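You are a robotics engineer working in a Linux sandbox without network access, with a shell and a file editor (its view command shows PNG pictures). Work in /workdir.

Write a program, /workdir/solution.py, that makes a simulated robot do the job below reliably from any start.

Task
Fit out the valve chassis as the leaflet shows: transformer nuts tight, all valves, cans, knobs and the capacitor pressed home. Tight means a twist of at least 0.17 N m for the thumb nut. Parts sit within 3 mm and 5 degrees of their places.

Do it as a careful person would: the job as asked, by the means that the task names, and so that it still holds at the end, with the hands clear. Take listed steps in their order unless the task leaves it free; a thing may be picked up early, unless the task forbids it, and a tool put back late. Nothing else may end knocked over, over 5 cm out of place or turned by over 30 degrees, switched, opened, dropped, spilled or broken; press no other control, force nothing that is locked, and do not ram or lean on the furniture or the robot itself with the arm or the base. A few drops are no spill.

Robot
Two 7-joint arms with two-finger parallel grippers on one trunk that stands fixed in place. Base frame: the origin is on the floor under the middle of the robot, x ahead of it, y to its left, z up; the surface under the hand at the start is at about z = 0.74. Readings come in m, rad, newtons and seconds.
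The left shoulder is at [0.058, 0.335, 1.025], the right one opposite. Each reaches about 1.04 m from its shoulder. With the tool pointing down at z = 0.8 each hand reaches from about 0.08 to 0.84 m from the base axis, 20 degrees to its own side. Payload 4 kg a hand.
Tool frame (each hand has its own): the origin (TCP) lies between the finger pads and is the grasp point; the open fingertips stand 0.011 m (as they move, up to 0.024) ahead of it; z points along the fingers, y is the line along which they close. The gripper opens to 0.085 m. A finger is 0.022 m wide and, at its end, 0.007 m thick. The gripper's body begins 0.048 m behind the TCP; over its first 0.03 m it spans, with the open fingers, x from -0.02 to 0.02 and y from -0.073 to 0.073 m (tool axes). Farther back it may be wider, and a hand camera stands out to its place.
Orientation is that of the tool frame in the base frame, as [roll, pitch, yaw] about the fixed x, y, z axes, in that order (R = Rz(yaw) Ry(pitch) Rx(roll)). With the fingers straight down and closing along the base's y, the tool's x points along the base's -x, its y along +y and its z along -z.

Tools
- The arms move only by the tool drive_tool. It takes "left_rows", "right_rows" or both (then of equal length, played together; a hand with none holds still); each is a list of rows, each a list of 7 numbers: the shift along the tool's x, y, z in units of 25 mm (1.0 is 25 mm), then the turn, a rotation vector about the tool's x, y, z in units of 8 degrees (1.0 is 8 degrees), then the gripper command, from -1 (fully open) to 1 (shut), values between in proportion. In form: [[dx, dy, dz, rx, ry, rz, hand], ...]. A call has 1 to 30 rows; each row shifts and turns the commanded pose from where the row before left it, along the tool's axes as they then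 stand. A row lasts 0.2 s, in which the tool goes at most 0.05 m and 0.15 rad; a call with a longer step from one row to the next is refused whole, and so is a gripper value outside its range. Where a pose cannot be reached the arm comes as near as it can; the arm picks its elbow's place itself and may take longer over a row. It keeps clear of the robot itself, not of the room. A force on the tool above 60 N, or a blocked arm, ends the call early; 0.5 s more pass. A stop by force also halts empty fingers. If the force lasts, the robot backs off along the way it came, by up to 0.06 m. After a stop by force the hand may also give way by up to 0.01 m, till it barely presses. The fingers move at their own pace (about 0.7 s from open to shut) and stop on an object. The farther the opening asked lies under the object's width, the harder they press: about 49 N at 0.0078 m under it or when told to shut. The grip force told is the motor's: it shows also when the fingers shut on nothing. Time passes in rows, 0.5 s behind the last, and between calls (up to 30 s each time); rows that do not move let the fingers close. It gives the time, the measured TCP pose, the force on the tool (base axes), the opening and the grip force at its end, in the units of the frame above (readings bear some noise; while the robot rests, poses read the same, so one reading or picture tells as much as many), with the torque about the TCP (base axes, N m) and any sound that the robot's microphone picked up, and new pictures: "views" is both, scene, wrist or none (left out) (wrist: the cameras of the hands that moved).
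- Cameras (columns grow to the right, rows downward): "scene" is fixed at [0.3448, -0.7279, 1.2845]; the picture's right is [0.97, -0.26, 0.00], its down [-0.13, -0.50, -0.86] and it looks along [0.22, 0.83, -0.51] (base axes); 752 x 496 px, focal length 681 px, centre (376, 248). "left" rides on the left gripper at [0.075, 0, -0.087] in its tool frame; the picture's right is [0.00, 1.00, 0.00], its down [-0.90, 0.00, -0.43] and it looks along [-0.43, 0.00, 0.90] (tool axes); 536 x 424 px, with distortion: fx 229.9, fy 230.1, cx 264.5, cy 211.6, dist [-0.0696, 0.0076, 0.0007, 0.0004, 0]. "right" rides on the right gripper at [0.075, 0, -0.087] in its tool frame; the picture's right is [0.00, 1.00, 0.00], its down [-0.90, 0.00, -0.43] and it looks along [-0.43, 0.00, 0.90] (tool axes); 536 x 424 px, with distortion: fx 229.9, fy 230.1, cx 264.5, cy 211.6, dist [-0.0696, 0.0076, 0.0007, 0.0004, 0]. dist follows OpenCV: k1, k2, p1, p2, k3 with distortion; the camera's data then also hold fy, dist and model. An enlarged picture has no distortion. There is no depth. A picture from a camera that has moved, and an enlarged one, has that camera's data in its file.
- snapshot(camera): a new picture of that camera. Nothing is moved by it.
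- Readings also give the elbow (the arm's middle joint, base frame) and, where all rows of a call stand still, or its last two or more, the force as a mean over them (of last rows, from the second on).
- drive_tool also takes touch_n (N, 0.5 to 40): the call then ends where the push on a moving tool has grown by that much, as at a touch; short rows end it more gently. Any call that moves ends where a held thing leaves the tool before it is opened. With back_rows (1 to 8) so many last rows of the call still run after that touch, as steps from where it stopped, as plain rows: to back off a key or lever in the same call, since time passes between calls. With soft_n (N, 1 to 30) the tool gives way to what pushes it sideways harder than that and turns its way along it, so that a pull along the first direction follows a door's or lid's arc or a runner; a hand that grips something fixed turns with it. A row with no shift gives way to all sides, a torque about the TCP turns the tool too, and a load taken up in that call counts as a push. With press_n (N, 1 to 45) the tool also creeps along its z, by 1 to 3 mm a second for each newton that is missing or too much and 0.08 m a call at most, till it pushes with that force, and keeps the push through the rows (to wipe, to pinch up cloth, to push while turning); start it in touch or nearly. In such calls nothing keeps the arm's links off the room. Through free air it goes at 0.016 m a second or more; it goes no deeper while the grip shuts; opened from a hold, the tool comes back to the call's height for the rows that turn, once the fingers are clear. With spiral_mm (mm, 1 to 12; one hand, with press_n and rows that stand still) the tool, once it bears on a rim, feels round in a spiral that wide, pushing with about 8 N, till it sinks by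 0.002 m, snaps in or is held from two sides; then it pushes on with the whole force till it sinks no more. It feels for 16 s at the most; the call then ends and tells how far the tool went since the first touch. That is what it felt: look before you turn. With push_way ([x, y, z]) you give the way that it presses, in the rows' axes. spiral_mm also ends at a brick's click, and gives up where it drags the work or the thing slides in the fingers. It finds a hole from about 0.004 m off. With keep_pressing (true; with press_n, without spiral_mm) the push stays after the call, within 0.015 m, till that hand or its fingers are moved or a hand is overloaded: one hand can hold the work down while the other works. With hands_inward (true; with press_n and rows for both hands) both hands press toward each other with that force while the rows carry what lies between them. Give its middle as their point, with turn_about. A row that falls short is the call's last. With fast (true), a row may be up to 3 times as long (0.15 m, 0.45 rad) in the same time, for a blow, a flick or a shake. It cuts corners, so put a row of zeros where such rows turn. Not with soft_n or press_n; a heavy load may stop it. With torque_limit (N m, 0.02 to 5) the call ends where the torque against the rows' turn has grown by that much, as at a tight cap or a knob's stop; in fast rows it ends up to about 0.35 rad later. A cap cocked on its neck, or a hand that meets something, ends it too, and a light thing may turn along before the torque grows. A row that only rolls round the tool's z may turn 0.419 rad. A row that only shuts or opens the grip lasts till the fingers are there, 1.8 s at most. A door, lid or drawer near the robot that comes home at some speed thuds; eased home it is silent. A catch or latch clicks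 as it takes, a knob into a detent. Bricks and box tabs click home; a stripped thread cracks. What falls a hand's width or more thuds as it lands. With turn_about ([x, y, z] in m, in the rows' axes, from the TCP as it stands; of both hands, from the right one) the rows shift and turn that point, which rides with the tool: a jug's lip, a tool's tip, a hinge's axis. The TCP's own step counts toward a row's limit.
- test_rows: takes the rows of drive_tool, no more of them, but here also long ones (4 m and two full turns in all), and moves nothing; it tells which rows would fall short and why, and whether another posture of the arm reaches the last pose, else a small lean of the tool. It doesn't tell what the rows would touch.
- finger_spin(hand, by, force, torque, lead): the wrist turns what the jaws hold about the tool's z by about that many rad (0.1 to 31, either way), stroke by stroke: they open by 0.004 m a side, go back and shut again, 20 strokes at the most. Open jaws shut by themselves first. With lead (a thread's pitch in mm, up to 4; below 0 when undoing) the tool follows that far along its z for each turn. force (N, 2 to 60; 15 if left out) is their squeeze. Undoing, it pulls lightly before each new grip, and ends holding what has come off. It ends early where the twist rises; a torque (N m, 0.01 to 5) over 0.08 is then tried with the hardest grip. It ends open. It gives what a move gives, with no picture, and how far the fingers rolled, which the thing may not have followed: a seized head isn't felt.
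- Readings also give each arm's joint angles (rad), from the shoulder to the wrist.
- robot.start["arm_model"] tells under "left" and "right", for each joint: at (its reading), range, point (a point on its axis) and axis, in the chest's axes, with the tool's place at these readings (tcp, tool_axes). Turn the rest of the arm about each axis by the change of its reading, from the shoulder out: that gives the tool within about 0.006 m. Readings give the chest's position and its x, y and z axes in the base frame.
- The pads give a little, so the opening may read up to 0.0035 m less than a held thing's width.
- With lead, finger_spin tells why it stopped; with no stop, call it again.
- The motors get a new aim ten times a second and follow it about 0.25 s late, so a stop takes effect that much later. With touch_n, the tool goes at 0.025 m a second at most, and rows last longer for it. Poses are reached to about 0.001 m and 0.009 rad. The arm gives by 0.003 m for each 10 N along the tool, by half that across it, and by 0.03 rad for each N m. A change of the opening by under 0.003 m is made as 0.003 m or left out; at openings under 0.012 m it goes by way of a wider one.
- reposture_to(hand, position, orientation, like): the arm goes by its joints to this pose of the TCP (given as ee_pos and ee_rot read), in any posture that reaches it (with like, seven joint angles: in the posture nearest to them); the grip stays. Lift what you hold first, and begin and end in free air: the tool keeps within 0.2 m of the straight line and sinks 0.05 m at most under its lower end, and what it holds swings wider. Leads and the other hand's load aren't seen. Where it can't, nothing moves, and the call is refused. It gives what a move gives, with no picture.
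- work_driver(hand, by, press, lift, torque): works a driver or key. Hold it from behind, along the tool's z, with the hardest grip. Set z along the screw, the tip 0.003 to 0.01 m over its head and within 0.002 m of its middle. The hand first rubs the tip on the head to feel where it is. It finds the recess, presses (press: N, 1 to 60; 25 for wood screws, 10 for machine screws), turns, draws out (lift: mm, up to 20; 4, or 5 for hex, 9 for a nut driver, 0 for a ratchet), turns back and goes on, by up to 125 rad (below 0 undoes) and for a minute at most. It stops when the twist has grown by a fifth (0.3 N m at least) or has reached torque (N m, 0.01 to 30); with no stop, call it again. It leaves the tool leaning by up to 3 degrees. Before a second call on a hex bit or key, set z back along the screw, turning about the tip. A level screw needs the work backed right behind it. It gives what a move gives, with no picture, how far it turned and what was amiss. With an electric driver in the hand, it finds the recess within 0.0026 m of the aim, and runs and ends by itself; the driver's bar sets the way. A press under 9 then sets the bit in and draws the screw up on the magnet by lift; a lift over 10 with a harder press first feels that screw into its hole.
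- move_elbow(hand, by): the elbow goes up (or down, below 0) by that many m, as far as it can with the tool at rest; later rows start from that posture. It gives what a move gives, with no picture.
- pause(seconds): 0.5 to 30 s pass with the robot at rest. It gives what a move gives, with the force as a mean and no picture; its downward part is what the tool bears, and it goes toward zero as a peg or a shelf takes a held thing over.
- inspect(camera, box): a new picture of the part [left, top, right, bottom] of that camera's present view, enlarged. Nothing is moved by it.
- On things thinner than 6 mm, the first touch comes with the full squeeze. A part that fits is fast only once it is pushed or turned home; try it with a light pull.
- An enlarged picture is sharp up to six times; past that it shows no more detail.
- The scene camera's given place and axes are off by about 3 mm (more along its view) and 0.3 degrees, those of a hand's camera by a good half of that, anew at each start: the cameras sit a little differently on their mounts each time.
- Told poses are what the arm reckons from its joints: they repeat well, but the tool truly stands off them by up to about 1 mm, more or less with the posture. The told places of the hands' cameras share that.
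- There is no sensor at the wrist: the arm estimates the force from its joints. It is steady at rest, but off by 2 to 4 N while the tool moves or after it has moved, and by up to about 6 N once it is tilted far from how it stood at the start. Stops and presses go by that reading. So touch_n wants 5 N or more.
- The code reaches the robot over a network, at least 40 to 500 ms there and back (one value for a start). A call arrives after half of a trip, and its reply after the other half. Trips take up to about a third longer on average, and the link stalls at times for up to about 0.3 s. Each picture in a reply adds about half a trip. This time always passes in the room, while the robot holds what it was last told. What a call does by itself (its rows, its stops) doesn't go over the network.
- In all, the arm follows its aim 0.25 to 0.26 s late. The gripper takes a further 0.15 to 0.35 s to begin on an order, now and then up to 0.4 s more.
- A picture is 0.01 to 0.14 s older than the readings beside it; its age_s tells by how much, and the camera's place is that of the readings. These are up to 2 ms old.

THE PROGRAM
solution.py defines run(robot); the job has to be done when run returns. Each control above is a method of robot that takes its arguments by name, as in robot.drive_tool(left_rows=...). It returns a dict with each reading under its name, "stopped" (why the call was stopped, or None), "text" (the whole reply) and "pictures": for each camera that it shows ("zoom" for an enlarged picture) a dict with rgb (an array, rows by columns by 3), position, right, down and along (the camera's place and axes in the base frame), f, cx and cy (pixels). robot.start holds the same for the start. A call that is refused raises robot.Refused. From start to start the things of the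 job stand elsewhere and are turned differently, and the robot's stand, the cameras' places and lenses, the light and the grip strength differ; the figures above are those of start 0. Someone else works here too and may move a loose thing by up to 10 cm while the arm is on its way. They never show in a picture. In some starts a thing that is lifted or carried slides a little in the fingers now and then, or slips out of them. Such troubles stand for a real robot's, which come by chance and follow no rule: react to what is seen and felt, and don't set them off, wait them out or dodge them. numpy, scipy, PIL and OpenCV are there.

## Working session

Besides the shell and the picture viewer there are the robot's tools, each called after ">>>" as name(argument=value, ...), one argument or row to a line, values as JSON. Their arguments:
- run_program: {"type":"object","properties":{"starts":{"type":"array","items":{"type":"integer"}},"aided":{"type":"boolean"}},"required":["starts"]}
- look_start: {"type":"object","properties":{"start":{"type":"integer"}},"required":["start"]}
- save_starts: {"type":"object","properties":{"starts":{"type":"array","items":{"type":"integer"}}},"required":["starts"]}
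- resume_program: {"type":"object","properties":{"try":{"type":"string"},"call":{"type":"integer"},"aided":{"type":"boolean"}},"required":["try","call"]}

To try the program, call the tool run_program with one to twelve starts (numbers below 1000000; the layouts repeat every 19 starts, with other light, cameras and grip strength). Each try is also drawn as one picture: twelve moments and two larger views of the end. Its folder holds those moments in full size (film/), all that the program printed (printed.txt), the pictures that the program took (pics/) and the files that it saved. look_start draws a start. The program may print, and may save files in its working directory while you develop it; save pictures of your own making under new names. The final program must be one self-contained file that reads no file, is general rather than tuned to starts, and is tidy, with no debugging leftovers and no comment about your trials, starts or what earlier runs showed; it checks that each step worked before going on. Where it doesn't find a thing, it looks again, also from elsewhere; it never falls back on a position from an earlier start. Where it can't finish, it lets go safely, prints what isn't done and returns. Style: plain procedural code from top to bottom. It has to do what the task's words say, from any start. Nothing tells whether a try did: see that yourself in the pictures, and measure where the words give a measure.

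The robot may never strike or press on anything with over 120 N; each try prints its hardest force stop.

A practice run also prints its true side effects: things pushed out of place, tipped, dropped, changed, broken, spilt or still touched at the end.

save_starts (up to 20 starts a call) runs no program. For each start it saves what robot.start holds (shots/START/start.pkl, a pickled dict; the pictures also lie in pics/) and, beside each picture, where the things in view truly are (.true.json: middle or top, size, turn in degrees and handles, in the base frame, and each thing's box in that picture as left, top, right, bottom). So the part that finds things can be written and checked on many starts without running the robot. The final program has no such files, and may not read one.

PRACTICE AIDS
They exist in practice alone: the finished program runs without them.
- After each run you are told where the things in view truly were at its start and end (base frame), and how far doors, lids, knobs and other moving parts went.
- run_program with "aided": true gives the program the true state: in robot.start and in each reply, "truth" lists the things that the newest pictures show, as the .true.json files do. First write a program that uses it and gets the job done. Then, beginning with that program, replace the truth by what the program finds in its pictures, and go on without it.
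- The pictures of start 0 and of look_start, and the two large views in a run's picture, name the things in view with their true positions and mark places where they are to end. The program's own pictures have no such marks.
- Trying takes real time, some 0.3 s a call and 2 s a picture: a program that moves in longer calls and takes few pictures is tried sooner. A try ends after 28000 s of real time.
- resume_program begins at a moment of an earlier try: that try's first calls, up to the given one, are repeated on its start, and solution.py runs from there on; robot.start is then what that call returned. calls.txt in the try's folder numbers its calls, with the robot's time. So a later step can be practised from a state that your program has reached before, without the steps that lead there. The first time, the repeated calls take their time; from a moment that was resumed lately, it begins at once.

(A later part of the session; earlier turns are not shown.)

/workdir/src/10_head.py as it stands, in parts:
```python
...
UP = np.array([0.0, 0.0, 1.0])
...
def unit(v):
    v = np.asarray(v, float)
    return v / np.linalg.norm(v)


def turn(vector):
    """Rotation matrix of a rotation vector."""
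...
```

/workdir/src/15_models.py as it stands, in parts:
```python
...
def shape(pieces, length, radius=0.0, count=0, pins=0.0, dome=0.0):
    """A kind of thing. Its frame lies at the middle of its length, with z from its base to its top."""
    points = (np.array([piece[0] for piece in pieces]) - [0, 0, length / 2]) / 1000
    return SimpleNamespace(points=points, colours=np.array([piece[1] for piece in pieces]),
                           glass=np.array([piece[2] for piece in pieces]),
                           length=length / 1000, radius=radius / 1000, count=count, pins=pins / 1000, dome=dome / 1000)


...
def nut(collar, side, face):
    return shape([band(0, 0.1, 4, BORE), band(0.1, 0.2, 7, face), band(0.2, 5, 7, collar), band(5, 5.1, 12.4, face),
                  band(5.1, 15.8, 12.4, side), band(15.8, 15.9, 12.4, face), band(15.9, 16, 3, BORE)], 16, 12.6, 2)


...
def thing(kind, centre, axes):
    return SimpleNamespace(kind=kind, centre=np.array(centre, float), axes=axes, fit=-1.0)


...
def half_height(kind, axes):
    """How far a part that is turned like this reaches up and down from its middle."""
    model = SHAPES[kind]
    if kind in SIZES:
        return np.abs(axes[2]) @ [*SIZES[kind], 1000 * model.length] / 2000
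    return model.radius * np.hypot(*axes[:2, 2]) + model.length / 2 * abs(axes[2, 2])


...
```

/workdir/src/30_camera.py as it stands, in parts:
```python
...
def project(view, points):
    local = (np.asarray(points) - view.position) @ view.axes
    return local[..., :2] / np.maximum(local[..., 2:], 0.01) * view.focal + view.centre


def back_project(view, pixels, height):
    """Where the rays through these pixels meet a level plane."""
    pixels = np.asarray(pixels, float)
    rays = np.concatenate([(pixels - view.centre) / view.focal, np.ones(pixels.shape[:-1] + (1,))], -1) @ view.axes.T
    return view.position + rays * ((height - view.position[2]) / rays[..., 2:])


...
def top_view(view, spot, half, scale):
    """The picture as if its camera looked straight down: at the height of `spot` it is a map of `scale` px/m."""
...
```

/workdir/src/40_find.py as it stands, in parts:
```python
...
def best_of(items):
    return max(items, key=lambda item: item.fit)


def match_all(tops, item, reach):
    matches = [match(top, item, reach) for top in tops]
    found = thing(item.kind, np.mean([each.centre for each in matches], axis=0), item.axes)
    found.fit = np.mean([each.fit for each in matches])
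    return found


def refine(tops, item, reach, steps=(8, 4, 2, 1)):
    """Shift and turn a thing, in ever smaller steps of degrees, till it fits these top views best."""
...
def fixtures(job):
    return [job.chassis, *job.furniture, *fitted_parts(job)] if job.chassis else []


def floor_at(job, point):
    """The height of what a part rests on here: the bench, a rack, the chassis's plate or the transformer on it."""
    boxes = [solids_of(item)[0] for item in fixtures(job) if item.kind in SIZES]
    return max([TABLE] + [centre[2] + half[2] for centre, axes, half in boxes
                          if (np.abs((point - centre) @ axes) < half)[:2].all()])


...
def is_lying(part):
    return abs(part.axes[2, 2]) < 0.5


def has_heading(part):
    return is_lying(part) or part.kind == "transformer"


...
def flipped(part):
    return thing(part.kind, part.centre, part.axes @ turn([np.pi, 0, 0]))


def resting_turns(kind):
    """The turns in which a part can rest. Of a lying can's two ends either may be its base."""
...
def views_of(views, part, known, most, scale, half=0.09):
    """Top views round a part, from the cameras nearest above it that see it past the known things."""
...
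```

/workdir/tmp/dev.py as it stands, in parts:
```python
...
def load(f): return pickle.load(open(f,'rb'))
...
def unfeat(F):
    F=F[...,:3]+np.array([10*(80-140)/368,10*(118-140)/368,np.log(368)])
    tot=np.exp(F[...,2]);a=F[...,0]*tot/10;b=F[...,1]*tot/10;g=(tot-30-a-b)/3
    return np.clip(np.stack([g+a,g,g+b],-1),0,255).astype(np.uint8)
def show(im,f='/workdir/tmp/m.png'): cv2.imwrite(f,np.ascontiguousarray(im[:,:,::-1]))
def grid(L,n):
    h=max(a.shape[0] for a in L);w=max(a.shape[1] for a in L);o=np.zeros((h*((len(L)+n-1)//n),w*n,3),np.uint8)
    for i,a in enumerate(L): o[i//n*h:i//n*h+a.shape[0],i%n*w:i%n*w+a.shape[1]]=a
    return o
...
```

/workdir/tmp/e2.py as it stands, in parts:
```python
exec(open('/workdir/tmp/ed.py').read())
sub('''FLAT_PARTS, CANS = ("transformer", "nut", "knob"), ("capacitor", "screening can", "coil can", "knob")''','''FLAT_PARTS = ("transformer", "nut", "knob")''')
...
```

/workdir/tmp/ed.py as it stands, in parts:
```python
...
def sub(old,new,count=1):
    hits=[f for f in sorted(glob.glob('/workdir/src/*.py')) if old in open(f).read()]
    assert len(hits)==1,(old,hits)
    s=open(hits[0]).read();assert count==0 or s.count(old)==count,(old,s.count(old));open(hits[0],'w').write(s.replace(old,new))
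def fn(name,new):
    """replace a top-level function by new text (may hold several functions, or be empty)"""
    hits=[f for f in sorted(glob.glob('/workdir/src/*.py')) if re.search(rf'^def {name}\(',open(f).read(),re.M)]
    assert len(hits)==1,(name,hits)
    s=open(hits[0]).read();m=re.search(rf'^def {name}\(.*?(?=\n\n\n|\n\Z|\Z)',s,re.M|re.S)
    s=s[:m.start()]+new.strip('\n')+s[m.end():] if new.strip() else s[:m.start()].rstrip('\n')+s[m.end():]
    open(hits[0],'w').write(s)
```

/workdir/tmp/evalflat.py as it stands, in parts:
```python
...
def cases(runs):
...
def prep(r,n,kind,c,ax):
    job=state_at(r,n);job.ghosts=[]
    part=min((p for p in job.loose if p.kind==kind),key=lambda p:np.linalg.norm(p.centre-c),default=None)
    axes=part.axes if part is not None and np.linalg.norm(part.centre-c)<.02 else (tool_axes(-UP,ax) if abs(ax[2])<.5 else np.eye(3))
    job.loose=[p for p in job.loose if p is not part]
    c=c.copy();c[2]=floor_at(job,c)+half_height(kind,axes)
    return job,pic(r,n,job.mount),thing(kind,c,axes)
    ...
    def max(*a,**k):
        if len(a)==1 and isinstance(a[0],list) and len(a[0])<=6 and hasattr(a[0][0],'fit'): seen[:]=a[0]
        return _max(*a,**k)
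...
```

```bash
cd /workdir && cat src/70_act.py src/90_run.py; cat exp/dev.py; cat tmp/evalflat.py
```

```text
# ---------------------------------------------------------------- handling parts

def heard(job, sound):
    return sound in job.now.get("heard", "")


def close_on(job, hand, width):
    """Shut the jaws. Tells whether they hold something of this width; if not, they open again and back off."""
    if -0.0033 < set_grip(job, hand, 0.0) - width < 0.06 * width:
        return True
    let_go(job, hand, max(width + 0.01 - job.now[hand + "_width"], 0.006))
    glide(job, hand, backed_off(job.aim[hand], 0.05))
    return False


def feel_toward(job, hand, goal):
    """Go gently to a pose; if something is in the way, back out."""
    start = job.aim[hand]
    if glide(job, hand, goal, touch_n=10) and apart(job.aim[hand], goal)[0] > 0.004:
        glide(job, hand, start)
        raise Trouble("something is in the way of the fingers")


def take_hold(job, hand, part, rest):
    """Note how a part sits in the jaws, and how it would rest if it were put down."""
    job.hold[hand] = hold_of(part, pose_of(job, hand))
    job.hold[hand].rest = rest


def lift(job, hand, part):
    """Raise the part in the jaws, gently. Tells whether it came up; if it proves to be fast, the jaws let go of it."""
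    start, most = job.aim[hand], 20 if part.kind == "transformer" else 9
    if glide(job, hand, within_reach(hand, shifted(start, 0.025 * UP), part.kind), touch_n=most):
        glide(job, hand, start)
        let_go(job, hand, 0.008)
        return False
    job.failed_grasps.pop()
    return True


def pick(job, plan, place):
    """Look at the part from above its grasp, choose the grasp again by what is seen, and take the part."""
    part = plan.part
    ends_unknown = place and is_lying(part) and not SHAPES[part.kind].dome
    for _ in range(5):
        job.opening[plan.hand] = plan.way.opening
        if ends_unknown:
            look_at_end(job, plan.hand, part)
        else:
            send(job, plan.hand, plan.hover)
            look_closely(job, plan.hand, part)
        ends_unknown, earlier, plan = False, plan, plan_pick(job, part, place)
        if plan.cost == np.inf:
            job.failed_grasps.append(earlier.way.pose)
            raise Trouble(f"there is no room for the fingers round the {part.kind}")
        if alike(job.aim[plan.hand], plan.hover, 0.025, 0.3):
            break
    else:
        raise Trouble(f"the {part.kind} looks different each time")
    hand, pose = plan.hand, plan.way.pose
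    job.opening[hand] = plan.way.opening
    job.failed_grasps.append(pose)
    glide(job, hand, backed_off(pose, 0.035))
    feel_toward(job, hand, pose)
    if not close_on(job, hand, plan.way.width):
        job.ghosts.append(part)
        raise Trouble(f"the jaws did not close on a {part.kind}")
    job.loose = [other for other in job.loose if other is not part]
    take_hold(job, hand, part, tipped(plan.hold) if capsized(part) else carried(plan.hold, pose).axes)
    return plan


def nudge(job, part):
    """Draw a hemmed-in part toward the open, with the shut fingertips lightly on top of it."""
    hand, pose, shift = plan_nudge(job, part)
    job.opening[hand] = 0.0
    send(job, hand, shifted(pose, 0.06 * UP))
    if glide(job, hand, shifted(pose, -0.008 * UP), touch_n=6) and height_above(job, hand, pose) < 0.008:
        touching = shifted(job.aim[hand], -0.003 * UP)
        drive(job, {hand: [touching] + line_to(touching, shifted(touching, shift), 0.004)}, soft_n=12)
    withdraw(job, hand, 0.05)


def put_aside(job, hand, pickers):
    """Set the held part down on the bench."""
    hold, pose = job.hold[hand], plan_aside(job, hand, pickers)
    send(job, hand, shifted(pose, 0.03 * UP))
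    glide(job, hand, shifted(pose, -0.012 * UP), touch_n=7)
    let_go(job, hand, 0.014)
    job.loose.append(carried(hold, pose))
    withdraw(job, hand, 0.05)


def hand_over(job, giver, receiving):
    """The other hand takes the part over its top. Both pairs of jaws centre it, one across the other."""
    taker, model = OTHER[giver], SHAPES[receiving.kind]
    giving, taking, waiting = plan_handover(job, giver, receiving)
    job.opening[taker] = 2 * model.radius + 0.028
    travel(job, {giver: giving, taker: waiting})
    feel_toward(job, taker, taking)
    if not close_on(job, taker, 2 * model.radius):
        raise Trouble(f"the other hand did not get hold of the {receiving.kind}")
    take_hold(job, taker, carried(job.hold[giver], pose_of(job, giver)), np.eye(3))
    let_go(job, giver, 0.02)
    glide(job, giver, backed_off(giving, 0.06))


# ---------------------------------------------------------------- fitting parts

def approach(job, hand, place):
    """Carry the held part over its place and measure the chassis from there. Gives the pose that brings it home."""
    hold = job.hold[hand]
    rise = hover_rise(job, hold.kind, place) * UP
    for _ in range(3):
        angle = best_placing(job, hand, hold, place)[1]
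        if angle is None:
            raise Trouble(f"the place of the {hold.kind} is out of reach")
        planned = carrying(hold, spot_on(job.chassis, *place), job.chassis.axes @ yawed(angle))
        send(job, hand, within_reach(hand, shifted(planned, rise)))
        view = look(job, hand, spot_on(job.chassis, *place[:2], PLATE), zoom=1.15)
        if fit_chassis(job, [view], 0.008, [carried(hold, pose_of(job, hand))]) < 2:
            find_chassis_again(job, OTHER[hand])
            continue
        home = carrying(hold, spot_on(job.chassis, *place), job.chassis.axes @ yawed(angle))
        glide(job, hand, within_reach(hand, shifted(home, rise)))
        return home
    raise Trouble("the chassis is not where it was")


def height_above(job, hand, home):
    return job.now[hand + "_ee_pos"][2] - home[0][2]


def lower(job, hand, home, entry, force):
    """Go down till the part, which may first touch `entry` above its home, bears on something."""
    glide(job, hand, within_reach(hand, shifted(home, (entry + 0.012) * UP)))
    glide(job, hand, shifted(home, -0.012 * UP), touch_n=force)


def push(job, hand, way, force, rows, **options):
    """Press with this force. Unless the call ends in a stop, the arm's aim is left beyond the tool by its give."""
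    start = job.aim[hand]
    stopped = drive(job, {hand: [start] * rows}, press_n=force, push_way=(way @ start[1]).tolist(), **options)
    job.give = way * (0.0 if stopped else max(job.now[hand + "_force"][2], 0) / ARM_STIFFNESS)


def press(job, hand, force, rows=5):
    """Press down, slanting toward the shoulder against the arm's outward give. Tells whether something snapped in."""
    push(job, hand, unit(PRESS_SLANT * unit((SHOULDER[hand] - job.aim[hand][0]) * [1, 1, 0]) - UP), force, rows)
    return heard(job, "snap")


def withdraw(job, hand, rise):
    """Go straight up from where the tool stands."""
    start = pose_of(job, hand)
    job.aim[hand], job.give = shifted(job.aim[hand], job.give), np.zeros(3)
    drive(job, {hand: [start] + line_to(start, within_reach(hand, shifted(start, rise * UP)), 0.025)})
    job.aim[hand] = pose_of(job, hand)


def drop_over_stud(job, hand, home, entry, seated, force):
    """Lower a part over its stud, feeling round for it till the part is no more than `seated` above its home."""
    for _ in range(3):
        lower(job, hand, home, entry, force)
        if height_above(job, hand, home) > seated:
            push(job, hand, -UP, 10, 3, spiral_mm=3)
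        if height_above(job, hand, home) < seated + 0.002:
            return
        withdraw(job, hand, 0.015)
    raise Trouble(f"the {job.hold[hand].kind} does not go over its stud")


def seat_transformer(job, hand, home):
    drop_over_stud(job, hand, home, 0.046, 0.012, 12)
    let_go(job, hand, 0.01)


def set_nut_on(job, hand, home):
    """Set the nut on its stud and run it down."""
    drop_over_stud(job, hand, home, 0.011, 0.0072, 6)
    nut = carried(job.hold[hand], pose_of(job, hand))
    let_go(job, hand, 0.008)
    withdraw(job, hand, 0.003)
    job.turned = 0.0
    tighten(job, hand, nut.centre, home[1])


def tighten(job, hand, centre, axes):
    """Take a nut on its stud by its upper part, and turn it till it has run down the thread and is tight."""
    height = TABLE + 0.0906 + tip_ahead(0.025)
    feel_toward(job, hand, (np.array([*centre[:2], height]), axes))
    for _ in range(6):
        job.now = job.robot.finger_spin(hand=hand, by=20, force=15, torque=0.25, lead=0.8)
        job.aim[hand], job.opening[hand] = pose_of(job, hand), job.now[hand + "_width"]
        job.turned += job.now["fingers rolled"]
        stop = job.now["stopped"] or ""
        if "nothing" in stop:
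            break
        if "twist" in stop and job.turned > 15:
            return
        if "twist" in stop:
            job.now = job.robot.finger_spin(hand=hand, by=-3, force=30)
            job.aim[hand] = pose_of(job, hand)
        elif job.aim[hand][0][2] < height - 0.0045:
            glide(job, hand, shifted(job.aim[hand], (height - 0.004 - job.aim[hand][0][2]) * UP))
    let_go(job, hand, 0.034 - job.now[hand + "_width"])
    raise Trouble("the nut did not run down its stud")


def press_harder(job, hand, home):
    """Press a part that stands in its socket with more force than the jaws can hold.

    A valve slides up in them till the palm bears on its dome; a flat top is pressed with the fingertips."""
    part = carried(job.hold[hand], home)
    model = SHAPES[part.kind]
    if not model.dome:
        let_go(job, hand, 0.008)
        withdraw(job, hand, 0.035)
        set_grip(job, hand, 0.0)
        on_top = part.centre + model.length / 2 * UP - home[1] @ lowest_tip(home[1]), home[1]
        lower(job, hand, on_top, 0.002, 6)
        if height_above(job, hand, on_top) < -0.004:
            raise Trouble(f"the {part.kind} did not stay in its socket")
    if not heard(job, "snap") and not press(job, hand, 45, rows=15):
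        raise Trouble(f"the {part.kind} does not snap in")
    if model.dome:
        let_go(job, hand, 0.008)


def press_home(job, hand, home):
    """Press the held part in. If it doesn't snap in, try all round, and press harder where it is in its socket."""
    hold, heights = job.hold[hand], []
    entry = {"screening can": 0.054, "knob": 0.011}.get(hold.kind, 0.0065)
    offsets = [np.zeros(3)] + [0.0022 * heading(angle) for angle in np.radians([0, 180, 60, 240, 120, 300])]
    offsets += [far * offset for far in (2, 3) for offset in offsets[1:3]]
    for offset in offsets * 2:
        goal = shifted(home, home[1] @ offset * [1, 1, 0])
        lower(job, hand, goal, entry, 6)
        touched, force = height_above(job, hand, home), GRIP_SHARE * job.now[hand + "_grip_force"]
        if touched < 0.03 and (heard(job, "snap") or press(job, hand, force)):
            return let_go(job, hand, 0.008)
        heights.append(height_above(job, hand, home))
        sank = heights[-1] < max(0.001, min(max(touched, *heights[-3:]) - 0.0023, 0.011))
        lowest = len(heights) >= len(offsets) and heights[-1] < min(min(heights) + 0.0006, max(heights) - 0.001)
        if touched < 0.03 and (sank or lowest or hold.kind == "screening can"):
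            return let_go(job, hand, 0.008) if press(job, hand, force, rows=10) else press_harder(job, hand, goal)
        if len(heights) == len(offsets) and (np.ptp(heights) < 0.001 or min(heights) > 0.03):
            break
        withdraw(job, hand, 0.01)
    raise Trouble(f"the {hold.kind} does not find its socket")


def finish_in_place(job, hand, part, kind, place):
    """A part that is fast at its place has gone home already; a nut has caught its thread and is tightened."""
    try:
        if part.kind != kind or np.linalg.norm(part.centre - spot_on(job.chassis, *place)) > 0.008:
            raise Trouble(f"the {part.kind} does not come up")
        if kind == "nut":
            tighten(job, hand, part.centre, tool_axes(job.aim[hand][1][:, 0], -UP))
    finally:
        withdraw(job, hand, 0.06)
    job.fitted.append((kind, place))


def install(job, hand, place):
    """Bring the held part to its place and make it fast there."""
    kind = job.hold[hand].kind
    home = approach(job, hand, place)
    try:
        {"transformer": seat_transformer, "nut": set_nut_on}.get(kind, press_home)(job, hand, home)
    finally:
        withdraw(job, hand, max(hover_rise(job, kind, place) - height_above(job, hand, home), 0.01))
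    if heard(job, "pop"):
        raise Trouble(f"the {kind} came out again")
    job.fitted.append((kind, place))


# ---------------------------------------------------------------- the job

def choose_pick(job, kind, place):
    """The easiest part of this kind, or else a neighbour that has to go first; and the place that it is meant for."""
    parts = [part for part in job.loose if part.kind == kind]
    if not parts:
        raise Trouble(f"no loose {kind} is to be seen")
    in_the_way = [part for part in parts if on_chassis(job, part)]
    centres = np.array([part.centre for part in parts])
    neighbours = [other for other in job.loose if other.kind != kind and clearance(centres, solids_of(other)) < 0.06]
    for choice, goal in ((in_the_way, place), (parts, place), (neighbours, None)):
        hopeful = [part for part in choice
                   if sum(np.linalg.norm(pose[0] - part.centre) < 0.05 for pose in job.failed_grasps) < 3]
        plans = [plan for plan in (plan_pick(job, part, goal) for part in hopeful) if plan.cost < np.inf]
        if plans:
            return min(plans, key=lambda plan: plan.cost), goal
    job.failed_grasps = []
    nudge(job, parts[0])
    raise Trouble(f"the {kind} had to be drawn into the open")


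def fit_part(job, kind, place):
    """Fetch a part of this kind, by way of a handier spot if need be, and fit it at its place."""
    for _ in range(5):
        plan = pick(job, *choose_pick(job, kind, place))
        if not lift(job, plan.hand, plan.part):
            return finish_in_place(job, plan.hand, plan.part, kind, place)
        if plan.aside:
            put_aside(job, plan.hand, pickers_for(job, kind, place))
            if capsized(plan.part):
                raise Trouble(f"the {plan.part.kind} had to be tipped over")
            continue
        if plan.receiving:
            hand_over(job, plan.hand, plan.receiving)
        return install(job, OTHER[plan.hand] if plan.receiving else plan.hand, place)
    raise Trouble(f"no grasp brings the {kind} to its place")


def free_hands(job):
    """Put down whatever the hands still hold."""
    for hand in HANDS:
        if job.hold[hand]:
            put_aside(job, hand, HANDS)


def run(robot):
    """Take the leaflet's steps one by one. After any setback, look the whole bench over and try again."""
    job = SimpleNamespace(robot=robot, now=robot.start, chassis=None, furniture=[], loose=[], fitted=[], wall=0.67,
                          ghosts=[], failed_grasps=[], sweeps=0, calibrated=False, give=np.zeros(3), turned=0.0,
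                          mount={hand: np.zeros(6) for hand in HANDS}, hold=dict.fromkeys(HANDS),
                          opening=dict.fromkeys(HANDS, FULL_OPEN))
    job.aim = {hand: pose_of(job, hand) for hand in HANDS}
    unsure, setbacks = True, 0
    while len(job.fitted) < len(STEPS) and setbacks < 12:
        try:
            if unsure:
                free_hands(job)
                survey(job)
            fit_part(job, *STEPS[len(job.fitted)])
            unsure, setbacks = False, 0
        except (Trouble, robot.Refused) as trouble:
            print(f"Setback: {trouble}.")
            unsure, setbacks = True, setbacks + 1
    for kind, _ in STEPS[len(job.fitted):]:
        print(f"Not done: {kind}.")
    try:
        free_hands(job)
        travel(job, {hand: parked(hand) for hand in HANDS})
    except (Trouble, robot.Refused) as trouble:
        print(f"The hands are not clear: {trouble}.")

# ================= development harness
import os,pickle,time,traceback,json
np.set_printoptions(suppress=True,linewidth=250,precision=4,legacy='1.25')
START=int(os.getcwd().rsplit('start',1)[1].split('_')[0]) if 'start' in os.getcwd() else 0
CFG=json.load(open('/workdir/exp/cfg.json'))
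MINE=CFG.get(str(START),CFG.get('all',{}))
if 'steps' in MINE: STEPS=[STEPS[i] for i in MINE['steps']]
if 'weak' in MINE: GRIP_SHARE=MINE['weak']
if 'slant' in MINE: PRESS_SLANT=MINE['slant']
LOG=open('log.txt','w');T0=time.time();JOB=[None]
DROPPED=set();_rs=np.random.RandomState(START);PLAN=[('hand_over' if _rs.rand()<.3 else 'approach',_rs.uniform(.35,1.1)) for _ in range(18)]
def log(*a): print(*a,file=LOG,flush=True)
BASE={'stopped','text','time_s','truth','pictures','chest position','chest axes'}|{h+k for h in HANDS for k in ('_ee_pos','_ee_rot','_force','_wrist_torque','_width','_grip_force','_joint angles','_elbow')}
class Spy:
    def __init__(s,r): s.r=r;s.start=r.start;s.Refused=r.Refused;s.n=0;s.last=r.start
    def __getattr__(s,name):
        def call(**k):
            fn='>'.join(f.name for f in traceback.extract_stack()[:-1] if f.name in OURS and f.name not in('run','drive','glide','send','fit_part','call','install'))
            job=JOB[0];drop=None
            if name=='drive_tool' and MINE.get('drops') and job and 'travel' in fn and len(job.fitted) not in DROPPED:
                phase,frac=PLAN[len(job.fitted)];h=[h for h in HANDS if job.hold[h] and h+'_rows' in k]
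                if h and (phase in fn or 'approach' in fn):
                    h=h[0];DROPPED.add(len(job.fitted));rows=k[h+'_rows'];cut=max(int(frac*len(rows))-2,0);g=1-2*(s.last[h+'_width']+.014)/.085
                    for a in [a for a in k if a.endswith('t_rows')]: k[a]=(k[a]+[[0]*6+k[a][-1][6:]]*4)[:cut+4]
                    k[h+'_rows']=k[h+'_rows'][:cut]+[r[:6]+[max(g,-1)] for r in k[h+'_rows'][cut:]];drop=h;log('--- INJECTED DROP',fn,cut,len(rows))
            r=getattr(s.r,name)(**k);s.n+=1
            if drop: r['stopped']='the held thing left the tool'
            if name=='inspect':
                pickle.dump(dict(r['pictures']['zoom'],hand=k['camera'],fn=fn),open(f'pic{s.n:03d}.pkl','wb'));log(s.n,fn,'PIC',k['camera']);return r
            hs=[h for h in HANDS if h+'_rows' in k or k.get('hand')==h];opt={a:b for a,b in k.items() if 'rows' not in a and a not in('views','push_way','hand')}
            log(s.n,round(r['time_s'],1),fn,name[:5],max([len(k[a]) for a in k if a.endswith('t_rows')]+[0]),opt or '',*[f"{h[0].upper()} {np.array(r[h+'_ee_pos'])} F{r[h+'_force']} w{r[h+'_width']} g{r[h+'_grip_force']}" for h in hs],
                ('STOP '+r['stopped'][-70:]) if r['stopped'] else '',{a:r[a] for a in r if a not in BASE and 'allow' not in a and 'mean' not in a} or '')
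            s.last=r;return r
        return call
OURS={n for n,f in list(globals().items()) if callable(f) and getattr(f,'__module__',None)==run.__module__}
def state(job): return {k:v for k,v in job.__dict__.items() if k not in('robot','now')}
def wrap(name,before=None,after=None):
    f=globals()[name]
    def w(*a,**k):
        if before: before(*a,**k)
        r=f(*a,**k)
        if after: after(r,*a,**k)
        return r
    globals()[name]=w
def brief(p): return f"{p.kind} {p.centre} ax{np.round(p.axes[:,2],2)} fit {p.fit:.2f}"
def b_fit(job,kind,place):
    JOB[0]=job
    log('=== STEP',len(job.fitted),kind,'call',job.robot.n,'real',round(time.time()-T0));d=state(job);d['views']=[];pickle.dump(d,open(f'state{job.robot.n:03d}.pkl','wb'))
wrap('fit_part',b_fit)
def a_survey(r,job):
    log('chassis',job.chassis.centre,np.degrees(turn_vector(job.chassis.axes)[2]),'mount',job.mount,'wall',job.wall,[(f.kind,round(f.fit,2)) for f in job.furniture]);[log('  ',brief(p)) for p in job.loose]
    pickle.dump(state(job),open(f'survey{job.robot.n:03d}.pkl','wb'))
wrap('survey',None,a_survey)
wrap('find_parts',lambda job,views:setattr(job,'views',views))
wrap('look_closely',lambda job,hand,p:log('  before',brief(p)),lambda r,job,hand,p:log('  after ',brief(p)))
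wrap('pick',None,lambda p,job,*a:log('  picked',p.hand,'cost',round(p.cost,1),'way',round(p.way.cost,1),'aside',p.aside,'hold',brief(p.hold),'recv',p.receiving and brief(p.receiving)))
wrap('approach',None,lambda r,job,*a:log('  home',r[0],'chassis',job.chassis.centre,round(np.degrees(turn_vector(job.chassis.axes)[2]),2)))
_Ti=Trouble.__init__
Trouble.__init__=lambda s,m:(log('!!! TROUBLE',m),_Ti(s,m))[1]
if 'load' in MINE:
    _survey=survey
    def survey(job):
        if MINE.get('load'):
            job.__dict__.update(pickle.load(open(MINE.pop('load'),'rb')));job.aim={h:pose_of(job,h) for h in HANDS}
        else: _survey(job)
if MINE.get('capsize'):
    _fp=fit_part;TODO=dict(MINE['capsize']);_bs=base_shows
    def fit_part(job,kind,place):
        global base_shows
        if TODO.get(kind):
            TODO[kind]-=1;parts=[p for p in job.loose if p.kind==kind];p=next((p for p in parts if capsized(p)),parts[0]);p.axes=flipped(p).axes;log('--- CAPSIZING',brief(p))
            job.loose=[q for q in job.loose if q.kind!=kind or q is p];base_shows=lambda *a:not _bs(*a)
        elif kind in TODO and any(capsized(p) for p in job.loose if p.kind==kind): job.loose=[q for q in job.loose if q.kind!=kind or capsized(q)]
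        try: _fp(job,kind,place)
        finally: base_shows=_bs
_run=run
def run(robot):
    try: _run(Spy(robot))
    except Exception: traceback.print_exc(limit=-4,file=LOG);LOG.flush();raise
    log('END real',round(time.time()-T0))
exec(open('/workdir/tmp/dev.py').read())
import re,os
LAB={'024_start104':dict(U=[50,201,371],D=[84,134,168],L=[221,281,334]),
 '024_start120':dict(U=[84,192,202,212,339],D=[71,118,163,270,272,301,356,395,435,473,517,519,521,550,583],L=[621,656,691,768,803]),
 '024_start121':dict(U=[87,360,451],D=[73,121,131,161,198,275,313,413,469]),
 '024_start117':dict(U=[136,287,507],D=[212],L=[173,175])}
def cases(runs):
    for d in sorted(glob.glob('/workdir/runs/0*')):
        r=d.split('/')[-1]
        if not any(r.startswith(x) for x in runs) or not os.path.exists(d+'/log.txt'): continue
        L=open(d+'/log.txt').read().split('\n')
        for i,l in enumerate(L):
            m=re.match(r'  before (transformer|nut|knob) \[(.*?)\] ax\[(.*?)\]',l)
            if m and 'PIC' in L[i+1] and (L[i+2].startswith('  after') or r in LAB):
                n=int(L[i+1].split()[0]);lab=next((k for k,v in LAB.get(r,{}).items() if n in v),'?' if r[:3]>='024' else 'U')
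                yield r,n,m[1],np.array(m[2].split(),float),np.array(m[3].split(),float),lab
def cls(p): return 'L' if is_lying(p) else 'U' if p.axes[2,2]>0 else 'D'
def prep(r,n,kind,c,ax):
    job=state_at(r,n);job.ghosts=[]
    part=min((p for p in job.loose if p.kind==kind),key=lambda p:np.linalg.norm(p.centre-c),default=None)
    axes=part.axes if part is not None and np.linalg.norm(part.centre-c)<.02 else (tool_axes(-UP,ax) if abs(ax[2])<.5 else np.eye(3))
    job.loose=[p for p in job.loose if p is not part]
    c=c.copy();c[2]=floor_at(job,c)+half_height(kind,axes)
    return job,pic(r,n,job.mount),thing(kind,c,axes)
if __name__=='__main__':
  for r,n,kind,c,ax,lab in cases(sys.argv[1:]):
    job,view,part=prep(r,n,kind,c,ax);known=fixtures(job)+job.loose;t=time.time()
    tops=views_of([view],part,known,1,1500);found=refine(tops,part,.015,(9,5,3,1.5,.7) if has_heading(part) else ())
    seen=[];_max=max
    def max(*a,**k):
        if len(a)==1 and isinstance(a[0],list) and len(a[0])<=6 and hasattr(a[0][0],'fit'): seen[:]=a[0]
        return _max(*a,**k)
    best=right_way_up(view,known,found);del max
    fits=' '.join(f'{cls(w)}{w.fit:.2f}' for w in seen)
    print(r[4:],n,kind[:4],lab,'->',cls(best),'' if lab in('?',cls(best)) else 'WRONG',fits,np.round(best.axes[:2,2],1) if is_lying(best) else '',f'{time.time()-t:.1f}s' if len(sys.argv)>5 else '')
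```

```bash
cd /workdir && cat tmp/dev.py; cat tmp/crops.py; timeout 500 python3 tmp/evalflat.py 024 2>&1 | grep " nut "
```

```text
import sys,pickle,glob,time
import numpy as np
for f in sorted(glob.glob('/workdir/src/*.py')): exec(compile(open(f).read(),f,'exec'))
np.set_printoptions(suppress=True,linewidth=200,precision=4)
def load(f): return pickle.load(open(f,'rb'))
def survey_views(i):
    d=load(f'/workdir/data/survey{i}.pkl')
    return [make_view(p,p['hand'],np.zeros(6)) for p in d['pics']],d['truth']
def unfeat(F):
    F=F[...,:3]+np.array([10*(80-140)/368,10*(118-140)/368,np.log(368)])
    tot=np.exp(F[...,2]);a=F[...,0]*tot/10;b=F[...,1]*tot/10;g=(tot-30-a-b)/3
    return np.clip(np.stack([g+a,g,g+b],-1),0,255).astype(np.uint8)
def show(im,f='/workdir/tmp/m.png'): cv2.imwrite(f,np.ascontiguousarray(im[:,:,::-1]))
def grid(L,n):
    h=max(a.shape[0] for a in L);w=max(a.shape[1] for a in L);o=np.zeros((h*((len(L)+n-1)//n),w*n,3),np.uint8)
    for i,a in enumerate(L): o[i//n*h:i//n*h+a.shape[0],i%n*w:i%n*w+a.shape[1]]=a
    return o
cv2.setNumThreads(1)
np.set_printoptions(legacy='1.25')
def pic(run,n,mount):
    p=load(f'/workdir/runs/{run}/pic{n:03d}.pkl');return make_view(p,p['hand'],mount[p['hand']])
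def state_at(run,n,kind='state'):
    f=max(f for f in glob.glob(f'/workdir/runs/{run}/{kind}*.pkl') if int(f[-7:-4])<=n);return SimpleNamespace(**load(f))
import sys
exec(open('/workdir/tmp/dev.py').read())
# crops.py RUN cols n... : middle of close looks, held part of approach pictures
L=[]
for n in map(int,sys.argv[3:]):
    p=load(f'/workdir/runs/{sys.argv[1]}/pic{n:03d}.pkl');im=p['rgb'];h,w=im.shape[:2]
    c=im[int(h*.42):int(h*.42)+180,w//2-100:w//2+100] if 'approach' in p['fn'] else im[h//2-90:h//2+90,w//2-100:w//2+100]
    c=cv2.resize(c,(260,234),interpolation=cv2.INTER_AREA);cv2.putText(c,str(n),(3,14),0,.5,(255,255,0),1);L.append(c)
show(grid(L,int(sys.argv[2])))
start104 50 nut U -> U  U0.92 D0.89 L0.72 L0.63  
start104 84 nut D -> D  U0.91 D0.92 L0.74 L0.65  
start104 134 nut D -> D  U0.79 D0.80 L0.77 L0.71  
start104 168 nut D -> D  U0.81 D0.84 L0.79 L0.76  
start104 201 nut U -> U  U0.94 D0.92 L0.77 L0.68  
start104 221 nut L -> L  U0.48 D0.47 L0.73 L0.60 [0.5 0.9] 
start104 281 nut L -> L  U0.69 D0.71 L0.76 L0.70 [0.5 0.9] 
start104 334 nut L -> L  U0.56 D0.57 L0.77 L0.70 [-0.9  0.5] 
start104 371 nut U -> U  U0.93 D0.91 L0.74 L0.65  
start107 50 nut ? -> U  U0.85 D0.81 L0.59 L0.47  
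start107 68 nut ? -> U  U0.90 D0.87 L0.70 L0.60  
start108 50 nut ? -> U  U0.89 D0.86 L0.66 L0.56  
start108 69 nut ? -> U  U0.91 D0.88 L0.67 L0.57  
start117 50 nut ? -> D  U0.87 D0.86 L0.70 L0.68  
start117 87 nut ? -> U  U0.02 D0.02 L0.02 L0.02  
start117 116 nut ? -> U  U0.92 D0.90 L0.76 L0.70  
start120 84 nut U -> U  U0.91 D0.89 L0.79 L0.72  
start120 118 nut D -> D  U0.87 D0.88 L0.79 L0.73  
start120 163 nut D -> D  U0.89 D0.91 L0.77 L0.76  
start120 192 nut U -> U  U0.95 D0.93 L0.64 L0.62  
start120 202 nut U -> U  U0.83 D0.82 L0.75 L0.70  
start120 212 nut U -> U  U0.84 D0.82 L0.74 L0.70  
start120 222 nut ? -> U  U0.82 D0.80 L0.74 L0.70  
start120 232 nut ? -> U  U0.84 D0.82 L0.75 L0.71  
start120 270 nut D -> D  U0.81 D0.84 L0.70 L0.67  
start120 272 nut D -> D  U0.85 D0.88 L0.76 L0.74  
start120 301 nut D -> U WRONG U0.84 D0.83 L0.72 L0.68  
start120 339 nut U -> U  U0.91 D0.90 L0.78 L0.72  
start120 356 nut D -> D  U0.87 D0.88 L0.77 L0.71  
start120 395 nut D -> D  U0.90 D0.91 L0.78 L0.71  
start120 405 nut ? -> D  U0.90 D0.92 L0.78 L0.71  
start120 415 nut ? -> D  U0.89 D0.90 L0.78 L0.71  
start120 425 nut ? -> D  U0.89 D0.90 L0.78 L0.71  
start120 435 nut D -> D  U0.89 D0.90 L0.78 L0.71  
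start120 473 nut D -> D  U0.89 D0.90 L0.77 L0.70  
start120 517 nut D -> U WRONG U0.78 D0.77 L0.74 L0.71  
start120 519 nut D -> D  U0.56 D0.74 L0.57 L0.47  
start120 521 nut D -> D  U0.51 D0.55 L0.49 L0.47  
start120 550 nut D -> U WRONG U0.81 D0.80 L0.75 L0.73  
start120 583 nut D -> L WRONG U0.46 D0.46 L0.55 L0.52 [0. 1.] 
start120 621 nut L -> L  U0.58 D0.59 L0.80 L0.68 [0.7 0.7] 
start120 656 nut L -> L  U0.61 D0.63 L0.79 L0.70 [0.2 1. ] 
start120 691 nut L -> L  U0.57 D0.58 L0.79 L0.67 [0.5 0.9] 
start120 768 nut L -> L  U0.62 D0.63 L0.80 L0.72 [-0.1  1. ] 
start120 803 nut L -> L  U0.60 D0.62 L0.79 L0.69 [0.2 1. ] 
start121 87 nut U -> U  U0.84 D0.83 L0.61 L0.50  
start121 121 nut D -> D  U0.76 D0.77 L0.50 L0.44  
start121 131 nut D -> D  U0.77 D0.80 L0.54 L0.46  
start121 141 nut ? -> D  U0.76 D0.79 L0.52 L0.44  
start121 151 nut ? -> D  U0.74 D0.77 L0.49 L0.41  
start121 161 nut D -> D  U0.75 D0.78 L0.51 L0.43  
start121 198 nut D -> U WRONG U0.89 D0.89 L0.69 L0.58  
start121 275 nut D -> U WRONG U0.89 D0.87 L0.76 L0.74  
start121 313 nut D -> D  U0.88 D0.89 L0.72 L0.63  
start121 360 nut U -> U  U0.90 D0.87 L0.68 L0.57  
start121 413 nut D -> U WRONG U0.86 D0.85 L0.75 L0.72  
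start121 451 nut U -> U  U0.92 D0.89 L0.74 L0.64  
start121 469 nut D -> D  U0.84 D0.86 L0.62 L0.49  
start121 704 nut ? -> U  U0.35 D0.33 L0.33 L0.28  
start121 800 nut ? -> U  U0.34 D0.32 L0.33 L0.30  
```

```bash
cd /workdir && cat > tmp/nutcrops.py <<'EOF'
import sys
sys.argv=sys.argv[:1]+sys.argv[1:]
src=open('/workdir/tmp/evalflat.py').read().split("if __name__")[0]
exec(src)
out=[]
for r,n,kind,c,ax,lab in cases(['020','022','023','024']):
    if kind!='nut' or lab=='L': continue
    job,view,part=prep(r,n,kind,c,ax);known=fixtures(job)+job.loose
    if is_lying(part): part=thing('nut',part.centre,np.eye(3));part.centre[2]=floor_at(job,part.centre)+.008
    tops=views_of([view],part,known,1,1500);found=refine(tops,part,.015,())
    out.append((r,n,lab,view,found,known))
pickle.dump(out,open('/workdir/tmp/nutcases.pkl','wb'))
print(len(out))
EOF
python3 tmp/nutcrops.py && cat > tmp/nutshow.py <<'EOF'
exec(open('/workdir/tmp/dev.py').read())
out=load('/workdir/tmp/nutcases.pkl')
L=[]
sel=[o for o in out if o[2]=='D']+[o for o in out if o[2]=='U' and o[0][:3]=='024']+[o for o in out if o[2]=='U' and o[0][:3]!='024'][::2]
for r,n,lab,view,part,known in sel:
    top=top_view(view,part.centre+UP*.008,.018,3600);im=unfeat(top.image).copy()
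    tilt=np.degrees(np.arccos(unit(view.position-part.centre)[2]))
    cv2.putText(im,f'{r[9:]}:{n}{lab}',(1,10),0,.38,(255,0,0),1);cv2.putText(im,f'{tilt:.0f} z{part.centre[2]:.3f}',(1,126),0,.38,(255,0,0),1);L.append(im)
show(grid(L,10))
EOF
python3 tmp/nutshow.py
```

```text
128
```

View /workdir/tmp/m.png

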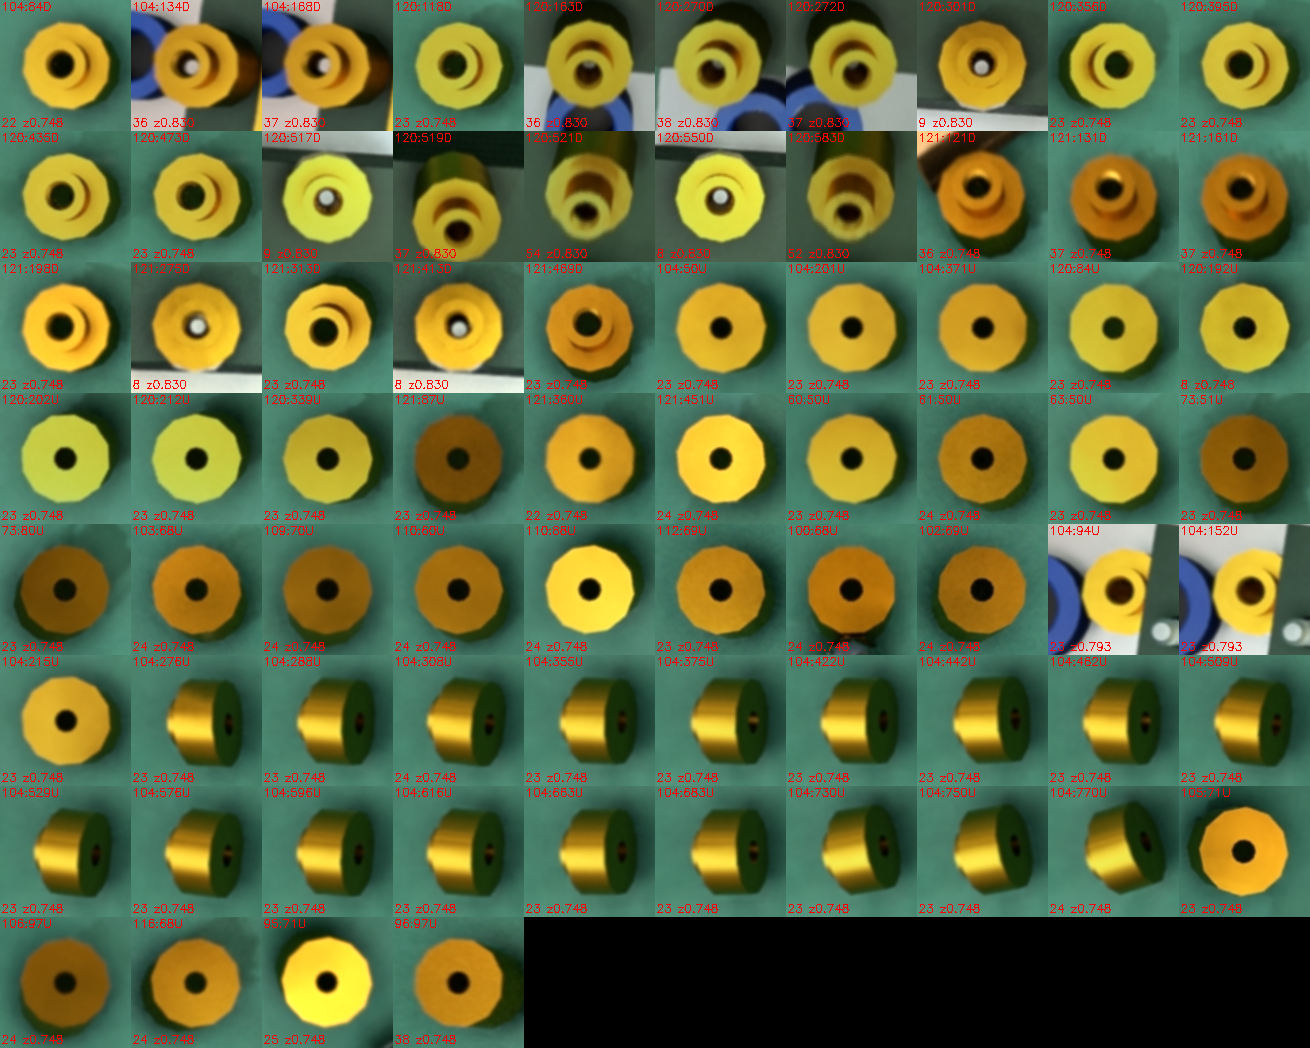

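```bash
cd /workdir && cat > tmp/nutcue.py <<'EOF'
exec(open('/workdir/tmp/dev.py').read())
out=load('/workdir/tmp/nutcases.pkl')
def area(view,part,thr):
    top=top_view(view,part.centre+UP*.008,.0095,4000);im=top.image
    n=im.shape[0];y,x=np.indices((n,n))-n//2;m=np.hypot(x,y)<=n//2
    f=im[m];d=np.linalg.norm((f-np.median(f,0))*[.2,.2,1],axis=1)
    return (d>thr).mean()*np.pi*9.5**2
for thr in (.2,.3,.4):
  R={}
  for r,n,lab,view,part,known in out:
    if r=='023_start104' and n>60 and n!=215: continue
    R.setdefault(lab,[]).append((round(area(view,part,thr)),f'{r[9:]}:{n}'))
  print(thr)
  for k,v in R.items():
    v.sort();print(k,len(v),v if k=='?' else (v[:8],v[-5:]))
EOF
python3 tmp/nutcue.py
```

```text
0.2
U 47 ([(34, '104:215'), (35, '103:50'), (35, '104:201'), (35, '104:371'), (35, '106:79'), (35, '110:88'), (35, '112:50'), (35, '116:50')], [(37, '61:50'), (37, '73:70'), (38, '102:50'), (38, '105:71'), (74, '110:50')])
D 25 ([(54, '121:275'), (63, '120:517'), (64, '120:550'), (73, '120:301'), (73, '121:469'), (78, '104:84'), (78, '120:435'), (78, '121:413')], [(95, '120:270'), (97, '120:272'), (179, '120:583'), (201, '120:521'), (225, '120:519')])
? 16 [(0, '117:87'), (25, '121:800'), (26, '121:704'), (35, '107:68'), (35, '108:50'), (35, '108:69'), (35, '117:116'), (36, '107:50'), (36, '117:50'), (36, '120:222'), (36, '120:232'), (77, '121:151'), (78, '120:415'), (80, '120:405'), (80, '120:425'), (80, '121:141')]
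0.3
U 47 ([(32, '104:215'), (32, '116:68'), (32, '121:360'), (32, '95:51'), (33, '104:201'), (33, '104:371'), (33, '104:50'), (33, '106:79')], [(35, '102:50'), (35, '102:69'), (35, '105:52'), (35, '73:70'), (36, '105:71')])
D 25 ([(46, '121:275'), (49, '120:301'), (55, '120:517'), (57, '120:550'), (59, '121:413'), (61, '121:469'), (64, '121:161'), (65, '121:121')], [(84, '120:270'), (85, '120:272'), (122, '120:583'), (141, '120:519'), (152, '120:521')])
? 16 [(0, '117:87'), (17, '121:704'), (21, '121:800'), (32, '107:50'), (32, '107:68'), (33, '108:50'), (33, '108:69'), (33, '117:116'), (33, '117:50'), (34, '120:222'), (34, '120:232'), (60, '121:151'), (66, '121:141'), (70, '120:415'), (72, '120:405'), (72, '120:425')]
0.4
U 47 ([(30, '104:215'), (30, '106:79'), (30, '121:360'), (30, '95:51'), (31, '104:201'), (31, '104:371'), (31, '104:50'), (31, '106:97')], [(33, '73:70'), (34, '102:50'), (34, '102:69'), (34, '105:52'), (34, '105:71')])
D 25 ([(42, '121:275'), (43, '121:413'), (46, '120:301'), (47, '121:121'), (49, '120:517'), (49, '121:469'), (51, '121:161'), (52, '120:550')], [(75, '120:270'), (76, '120:272'), (84, '120:583'), (88, '120:521'), (111, '120:519')])
? 16 [(0, '117:87'), (10, '121:704'), (17, '121:800'), (29, '107:68'), (30, '108:50'), (30, '108:69'), (31, '107:50'), (31, '117:116'), (32, '117:50'), (32, '120:222'), (32, '120:232'), (47, '121:151'), (54, '121:141'), (63, '120:415'), (65, '120:405'), (65, '120:425')]
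```

```bash
cd /workdir && cat tmp/ed.py && cat > tmp/e3.py <<'EOF'
exec(open('/workdir/tmp/ed.py').read())
fn('right_way_up','''def collar_shows(view, nut):
    """Whether more than a narrow hole breaks the even face of a nut that stands on end."""
    face = top_view(view, nut.centre + 0.008 * UP, 0.0095, 4000).image
    face = face[np.hypot(*np.indices(face.shape[:2]) - len(face) // 2) <= len(face) // 2]
    return (np.linalg.norm((face - np.median(face, axis=0)) * [0.2, 0.2, 1], axis=1) > 0.3).mean() > 0.145


def right_way_up(view, known, part):
    """A flat part resting in the way that fits the picture best; in a tie, as it was thought to."""
    foot, pixel = part.centre[2] - half_height(part.kind, part.axes), project(view, part.centre)
    coarse, fine = (views_of([view], part, known, 1, scale, 0.07) for scale in (600, 2000))
    ways = [thing(part.kind, back_project(view, pixel, foot + half_height(part.kind, axes)), axes)
            for axes in resting_turns(part.kind)]
    ways = [best_of([match_all(coarse, way, 0.012) for way in group])
            for _, group in groupby(ways, lambda way: np.round(way.axes[2]).tolist())]
    ways += [flipped(way) for way in ways if is_lying(way)]
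    ways = [refine(fine, way, 0.005, (6, 3, 1.5) if has_heading(way) else ()) for way in ways]
    best = max(ways, key=lambda way: way.fit + 0.01 * (way.axes[:, 2] @ part.axes[:, 2] > 0.7))
    if best.kind == "nut" and not is_lying(best):
        best.axes = turn([np.pi * collar_shows(view, best), 0, 0])
    return best
''')
sub('''        if "nothing" in stop:
''','''        if "nothing" in stop or job.opening[hand] < 0.028:
''')
EOF
python3 tmp/e3.py; grep -h "finge" runs/02[0234]*/log.txt | grep -o " w0\.[0-9]\{3\}" | sort | uniq -c; timeout 550 python3 tmp/evalflat.py 024 2>&1 | grep -v "nut . -> .  U" 
```

```text
import re,glob
def sub(old,new,count=1):
    hits=[f for f in sorted(glob.glob('/workdir/src/*.py')) if old in open(f).read()]
    assert len(hits)==1,(old,hits)
    s=open(hits[0]).read();assert count==0 or s.count(old)==count,(old,s.count(old));open(hits[0],'w').write(s.replace(old,new))
def fn(name,new):
    """replace a top-level function by new text (may hold several functions, or be empty)"""
    hits=[f for f in sorted(glob.glob('/workdir/src/*.py')) if re.search(rf'^def {name}\(',open(f).read(),re.M)]
    assert len(hits)==1,(name,hits)
    s=open(hits[0]).read();m=re.search(rf'^def {name}\(.*?(?=\n\n\n|\n\Z|\Z)',s,re.M|re.S)
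    s=s[:m.start()]+new.strip('\n')+s[m.end():] if new.strip() else s[:m.start()].rstrip('\n')+s[m.end():]
    open(hits[0],'w').write(s)
      2  w0.012
      1  w0.018
      2  w0.019
      2  w0.020
      1  w0.021
     16  w0.034
     72  w0.035
     11  w0.036
     21  w0.037
start104 37 tran ? -> U  U0.88 D-1.68 L-1.00 L-1.04 L-1.00 L-0.75  
start104 664 knob ? -> U  U0.93 D0.46 L0.24 L0.10  
start104 678 knob ? -> U  U0.94 D0.43 L0.23 L0.12  
start107 37 tran ? -> U  U0.95 D-1.57 L-0.44 L-0.54 L-1.54 L-1.56  
start107 401 knob ? -> U  U0.92 D0.43 L0.24 L0.13  
start107 415 knob ? -> U  U0.87 D0.56 L0.45 L0.45  
start108 37 tran ? -> U  U0.93 D-1.08 L-0.05 L-0.42 L-1.01 L-0.93  
start108 432 knob ? -> U  U0.93 D0.47 L0.26 L0.34  
start108 446 knob ? -> U  U0.90 D0.22 L-0.27 L-0.32  
start117 37 tran ? -> U  U0.95 D-1.09 L0.07 L-0.57 L-1.00 L-0.89  
start117 136 knob U -> U  U0.94 D0.54 L0.32 L0.18  
start117 173 knob L -> L  U0.33 D0.39 L0.41 L0.82 [-0. -1.] 
start117 175 knob L -> L  U0.49 D0.68 L0.88 L0.88 [0.1 1. ] 
start117 212 knob D -> D  U0.65 D0.89 L0.73 L0.56  
start117 287 knob U -> U  U0.94 D0.32 L-0.11 L-0.18  
start117 338 knob ? -> L  U0.16 D0.33 L0.42 L0.42 [-1.   0.3] 
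start117 451 knob ? -> L  U0.11 D0.11 L0.11 L0.14 [ 0.9 -0.4] 
start117 507 knob U -> U  U0.78 D-0.08 L0.14 L0.03  
start117 554 knob ? -> L  U0.47 D0.33 L0.49 L0.40 [1.  0.3] 
start118 37 knob ? -> U  U0.84 D0.71 L0.65 L0.39  
start118 74 knob ? -> L  U0.36 D0.39 L0.42 L0.81 [ 0. -1.] 
start118 76 knob ? -> L  U-0.05 D-0.26 L-0.04 L0.72 [ 0. -1.] 
start118 113 knob ? -> U  U0.91 D0.37 L0.23 L0.10  
start118 127 knob ? -> U  U0.83 D0.18 L0.05 L-0.12  
start119 180 knob ? -> U  U0.95 D0.45 L0.26 L0.16  
start120 37 tran ? -> U  U0.93 D-1.54 L-0.34 L-0.56 L-1.28 L-1.63  
start120 71 tran D -> D  U0.41 D0.79 L0.45 L0.46 L0.44 L0.46  
start120 301 nut D -> D  D0.84 D0.83 L0.72 L0.68  
start120 517 nut D -> D  D0.78 D0.77 L0.74 L0.71  
start120 550 nut D -> D  D0.81 D0.80 L0.75 L0.73  
start120 583 nut D -> L WRONG U0.46 D0.46 L0.55 L0.52 [0. 1.] 
start121 39 tran ? -> U  U0.67 D-1.00 L-0.92 L-1.00 L-0.66 L-1.00  
start121 73 tran D -> D  U0.39 D0.86 L0.62 L0.23 L0.28 L0.64  
start121 198 nut D -> D  D0.89 D0.89 L0.69 L0.58  
start121 275 nut D -> D  D0.89 D0.87 L0.76 L0.74  
start121 413 nut D -> D  D0.86 D0.85 L0.75 L0.72  
```

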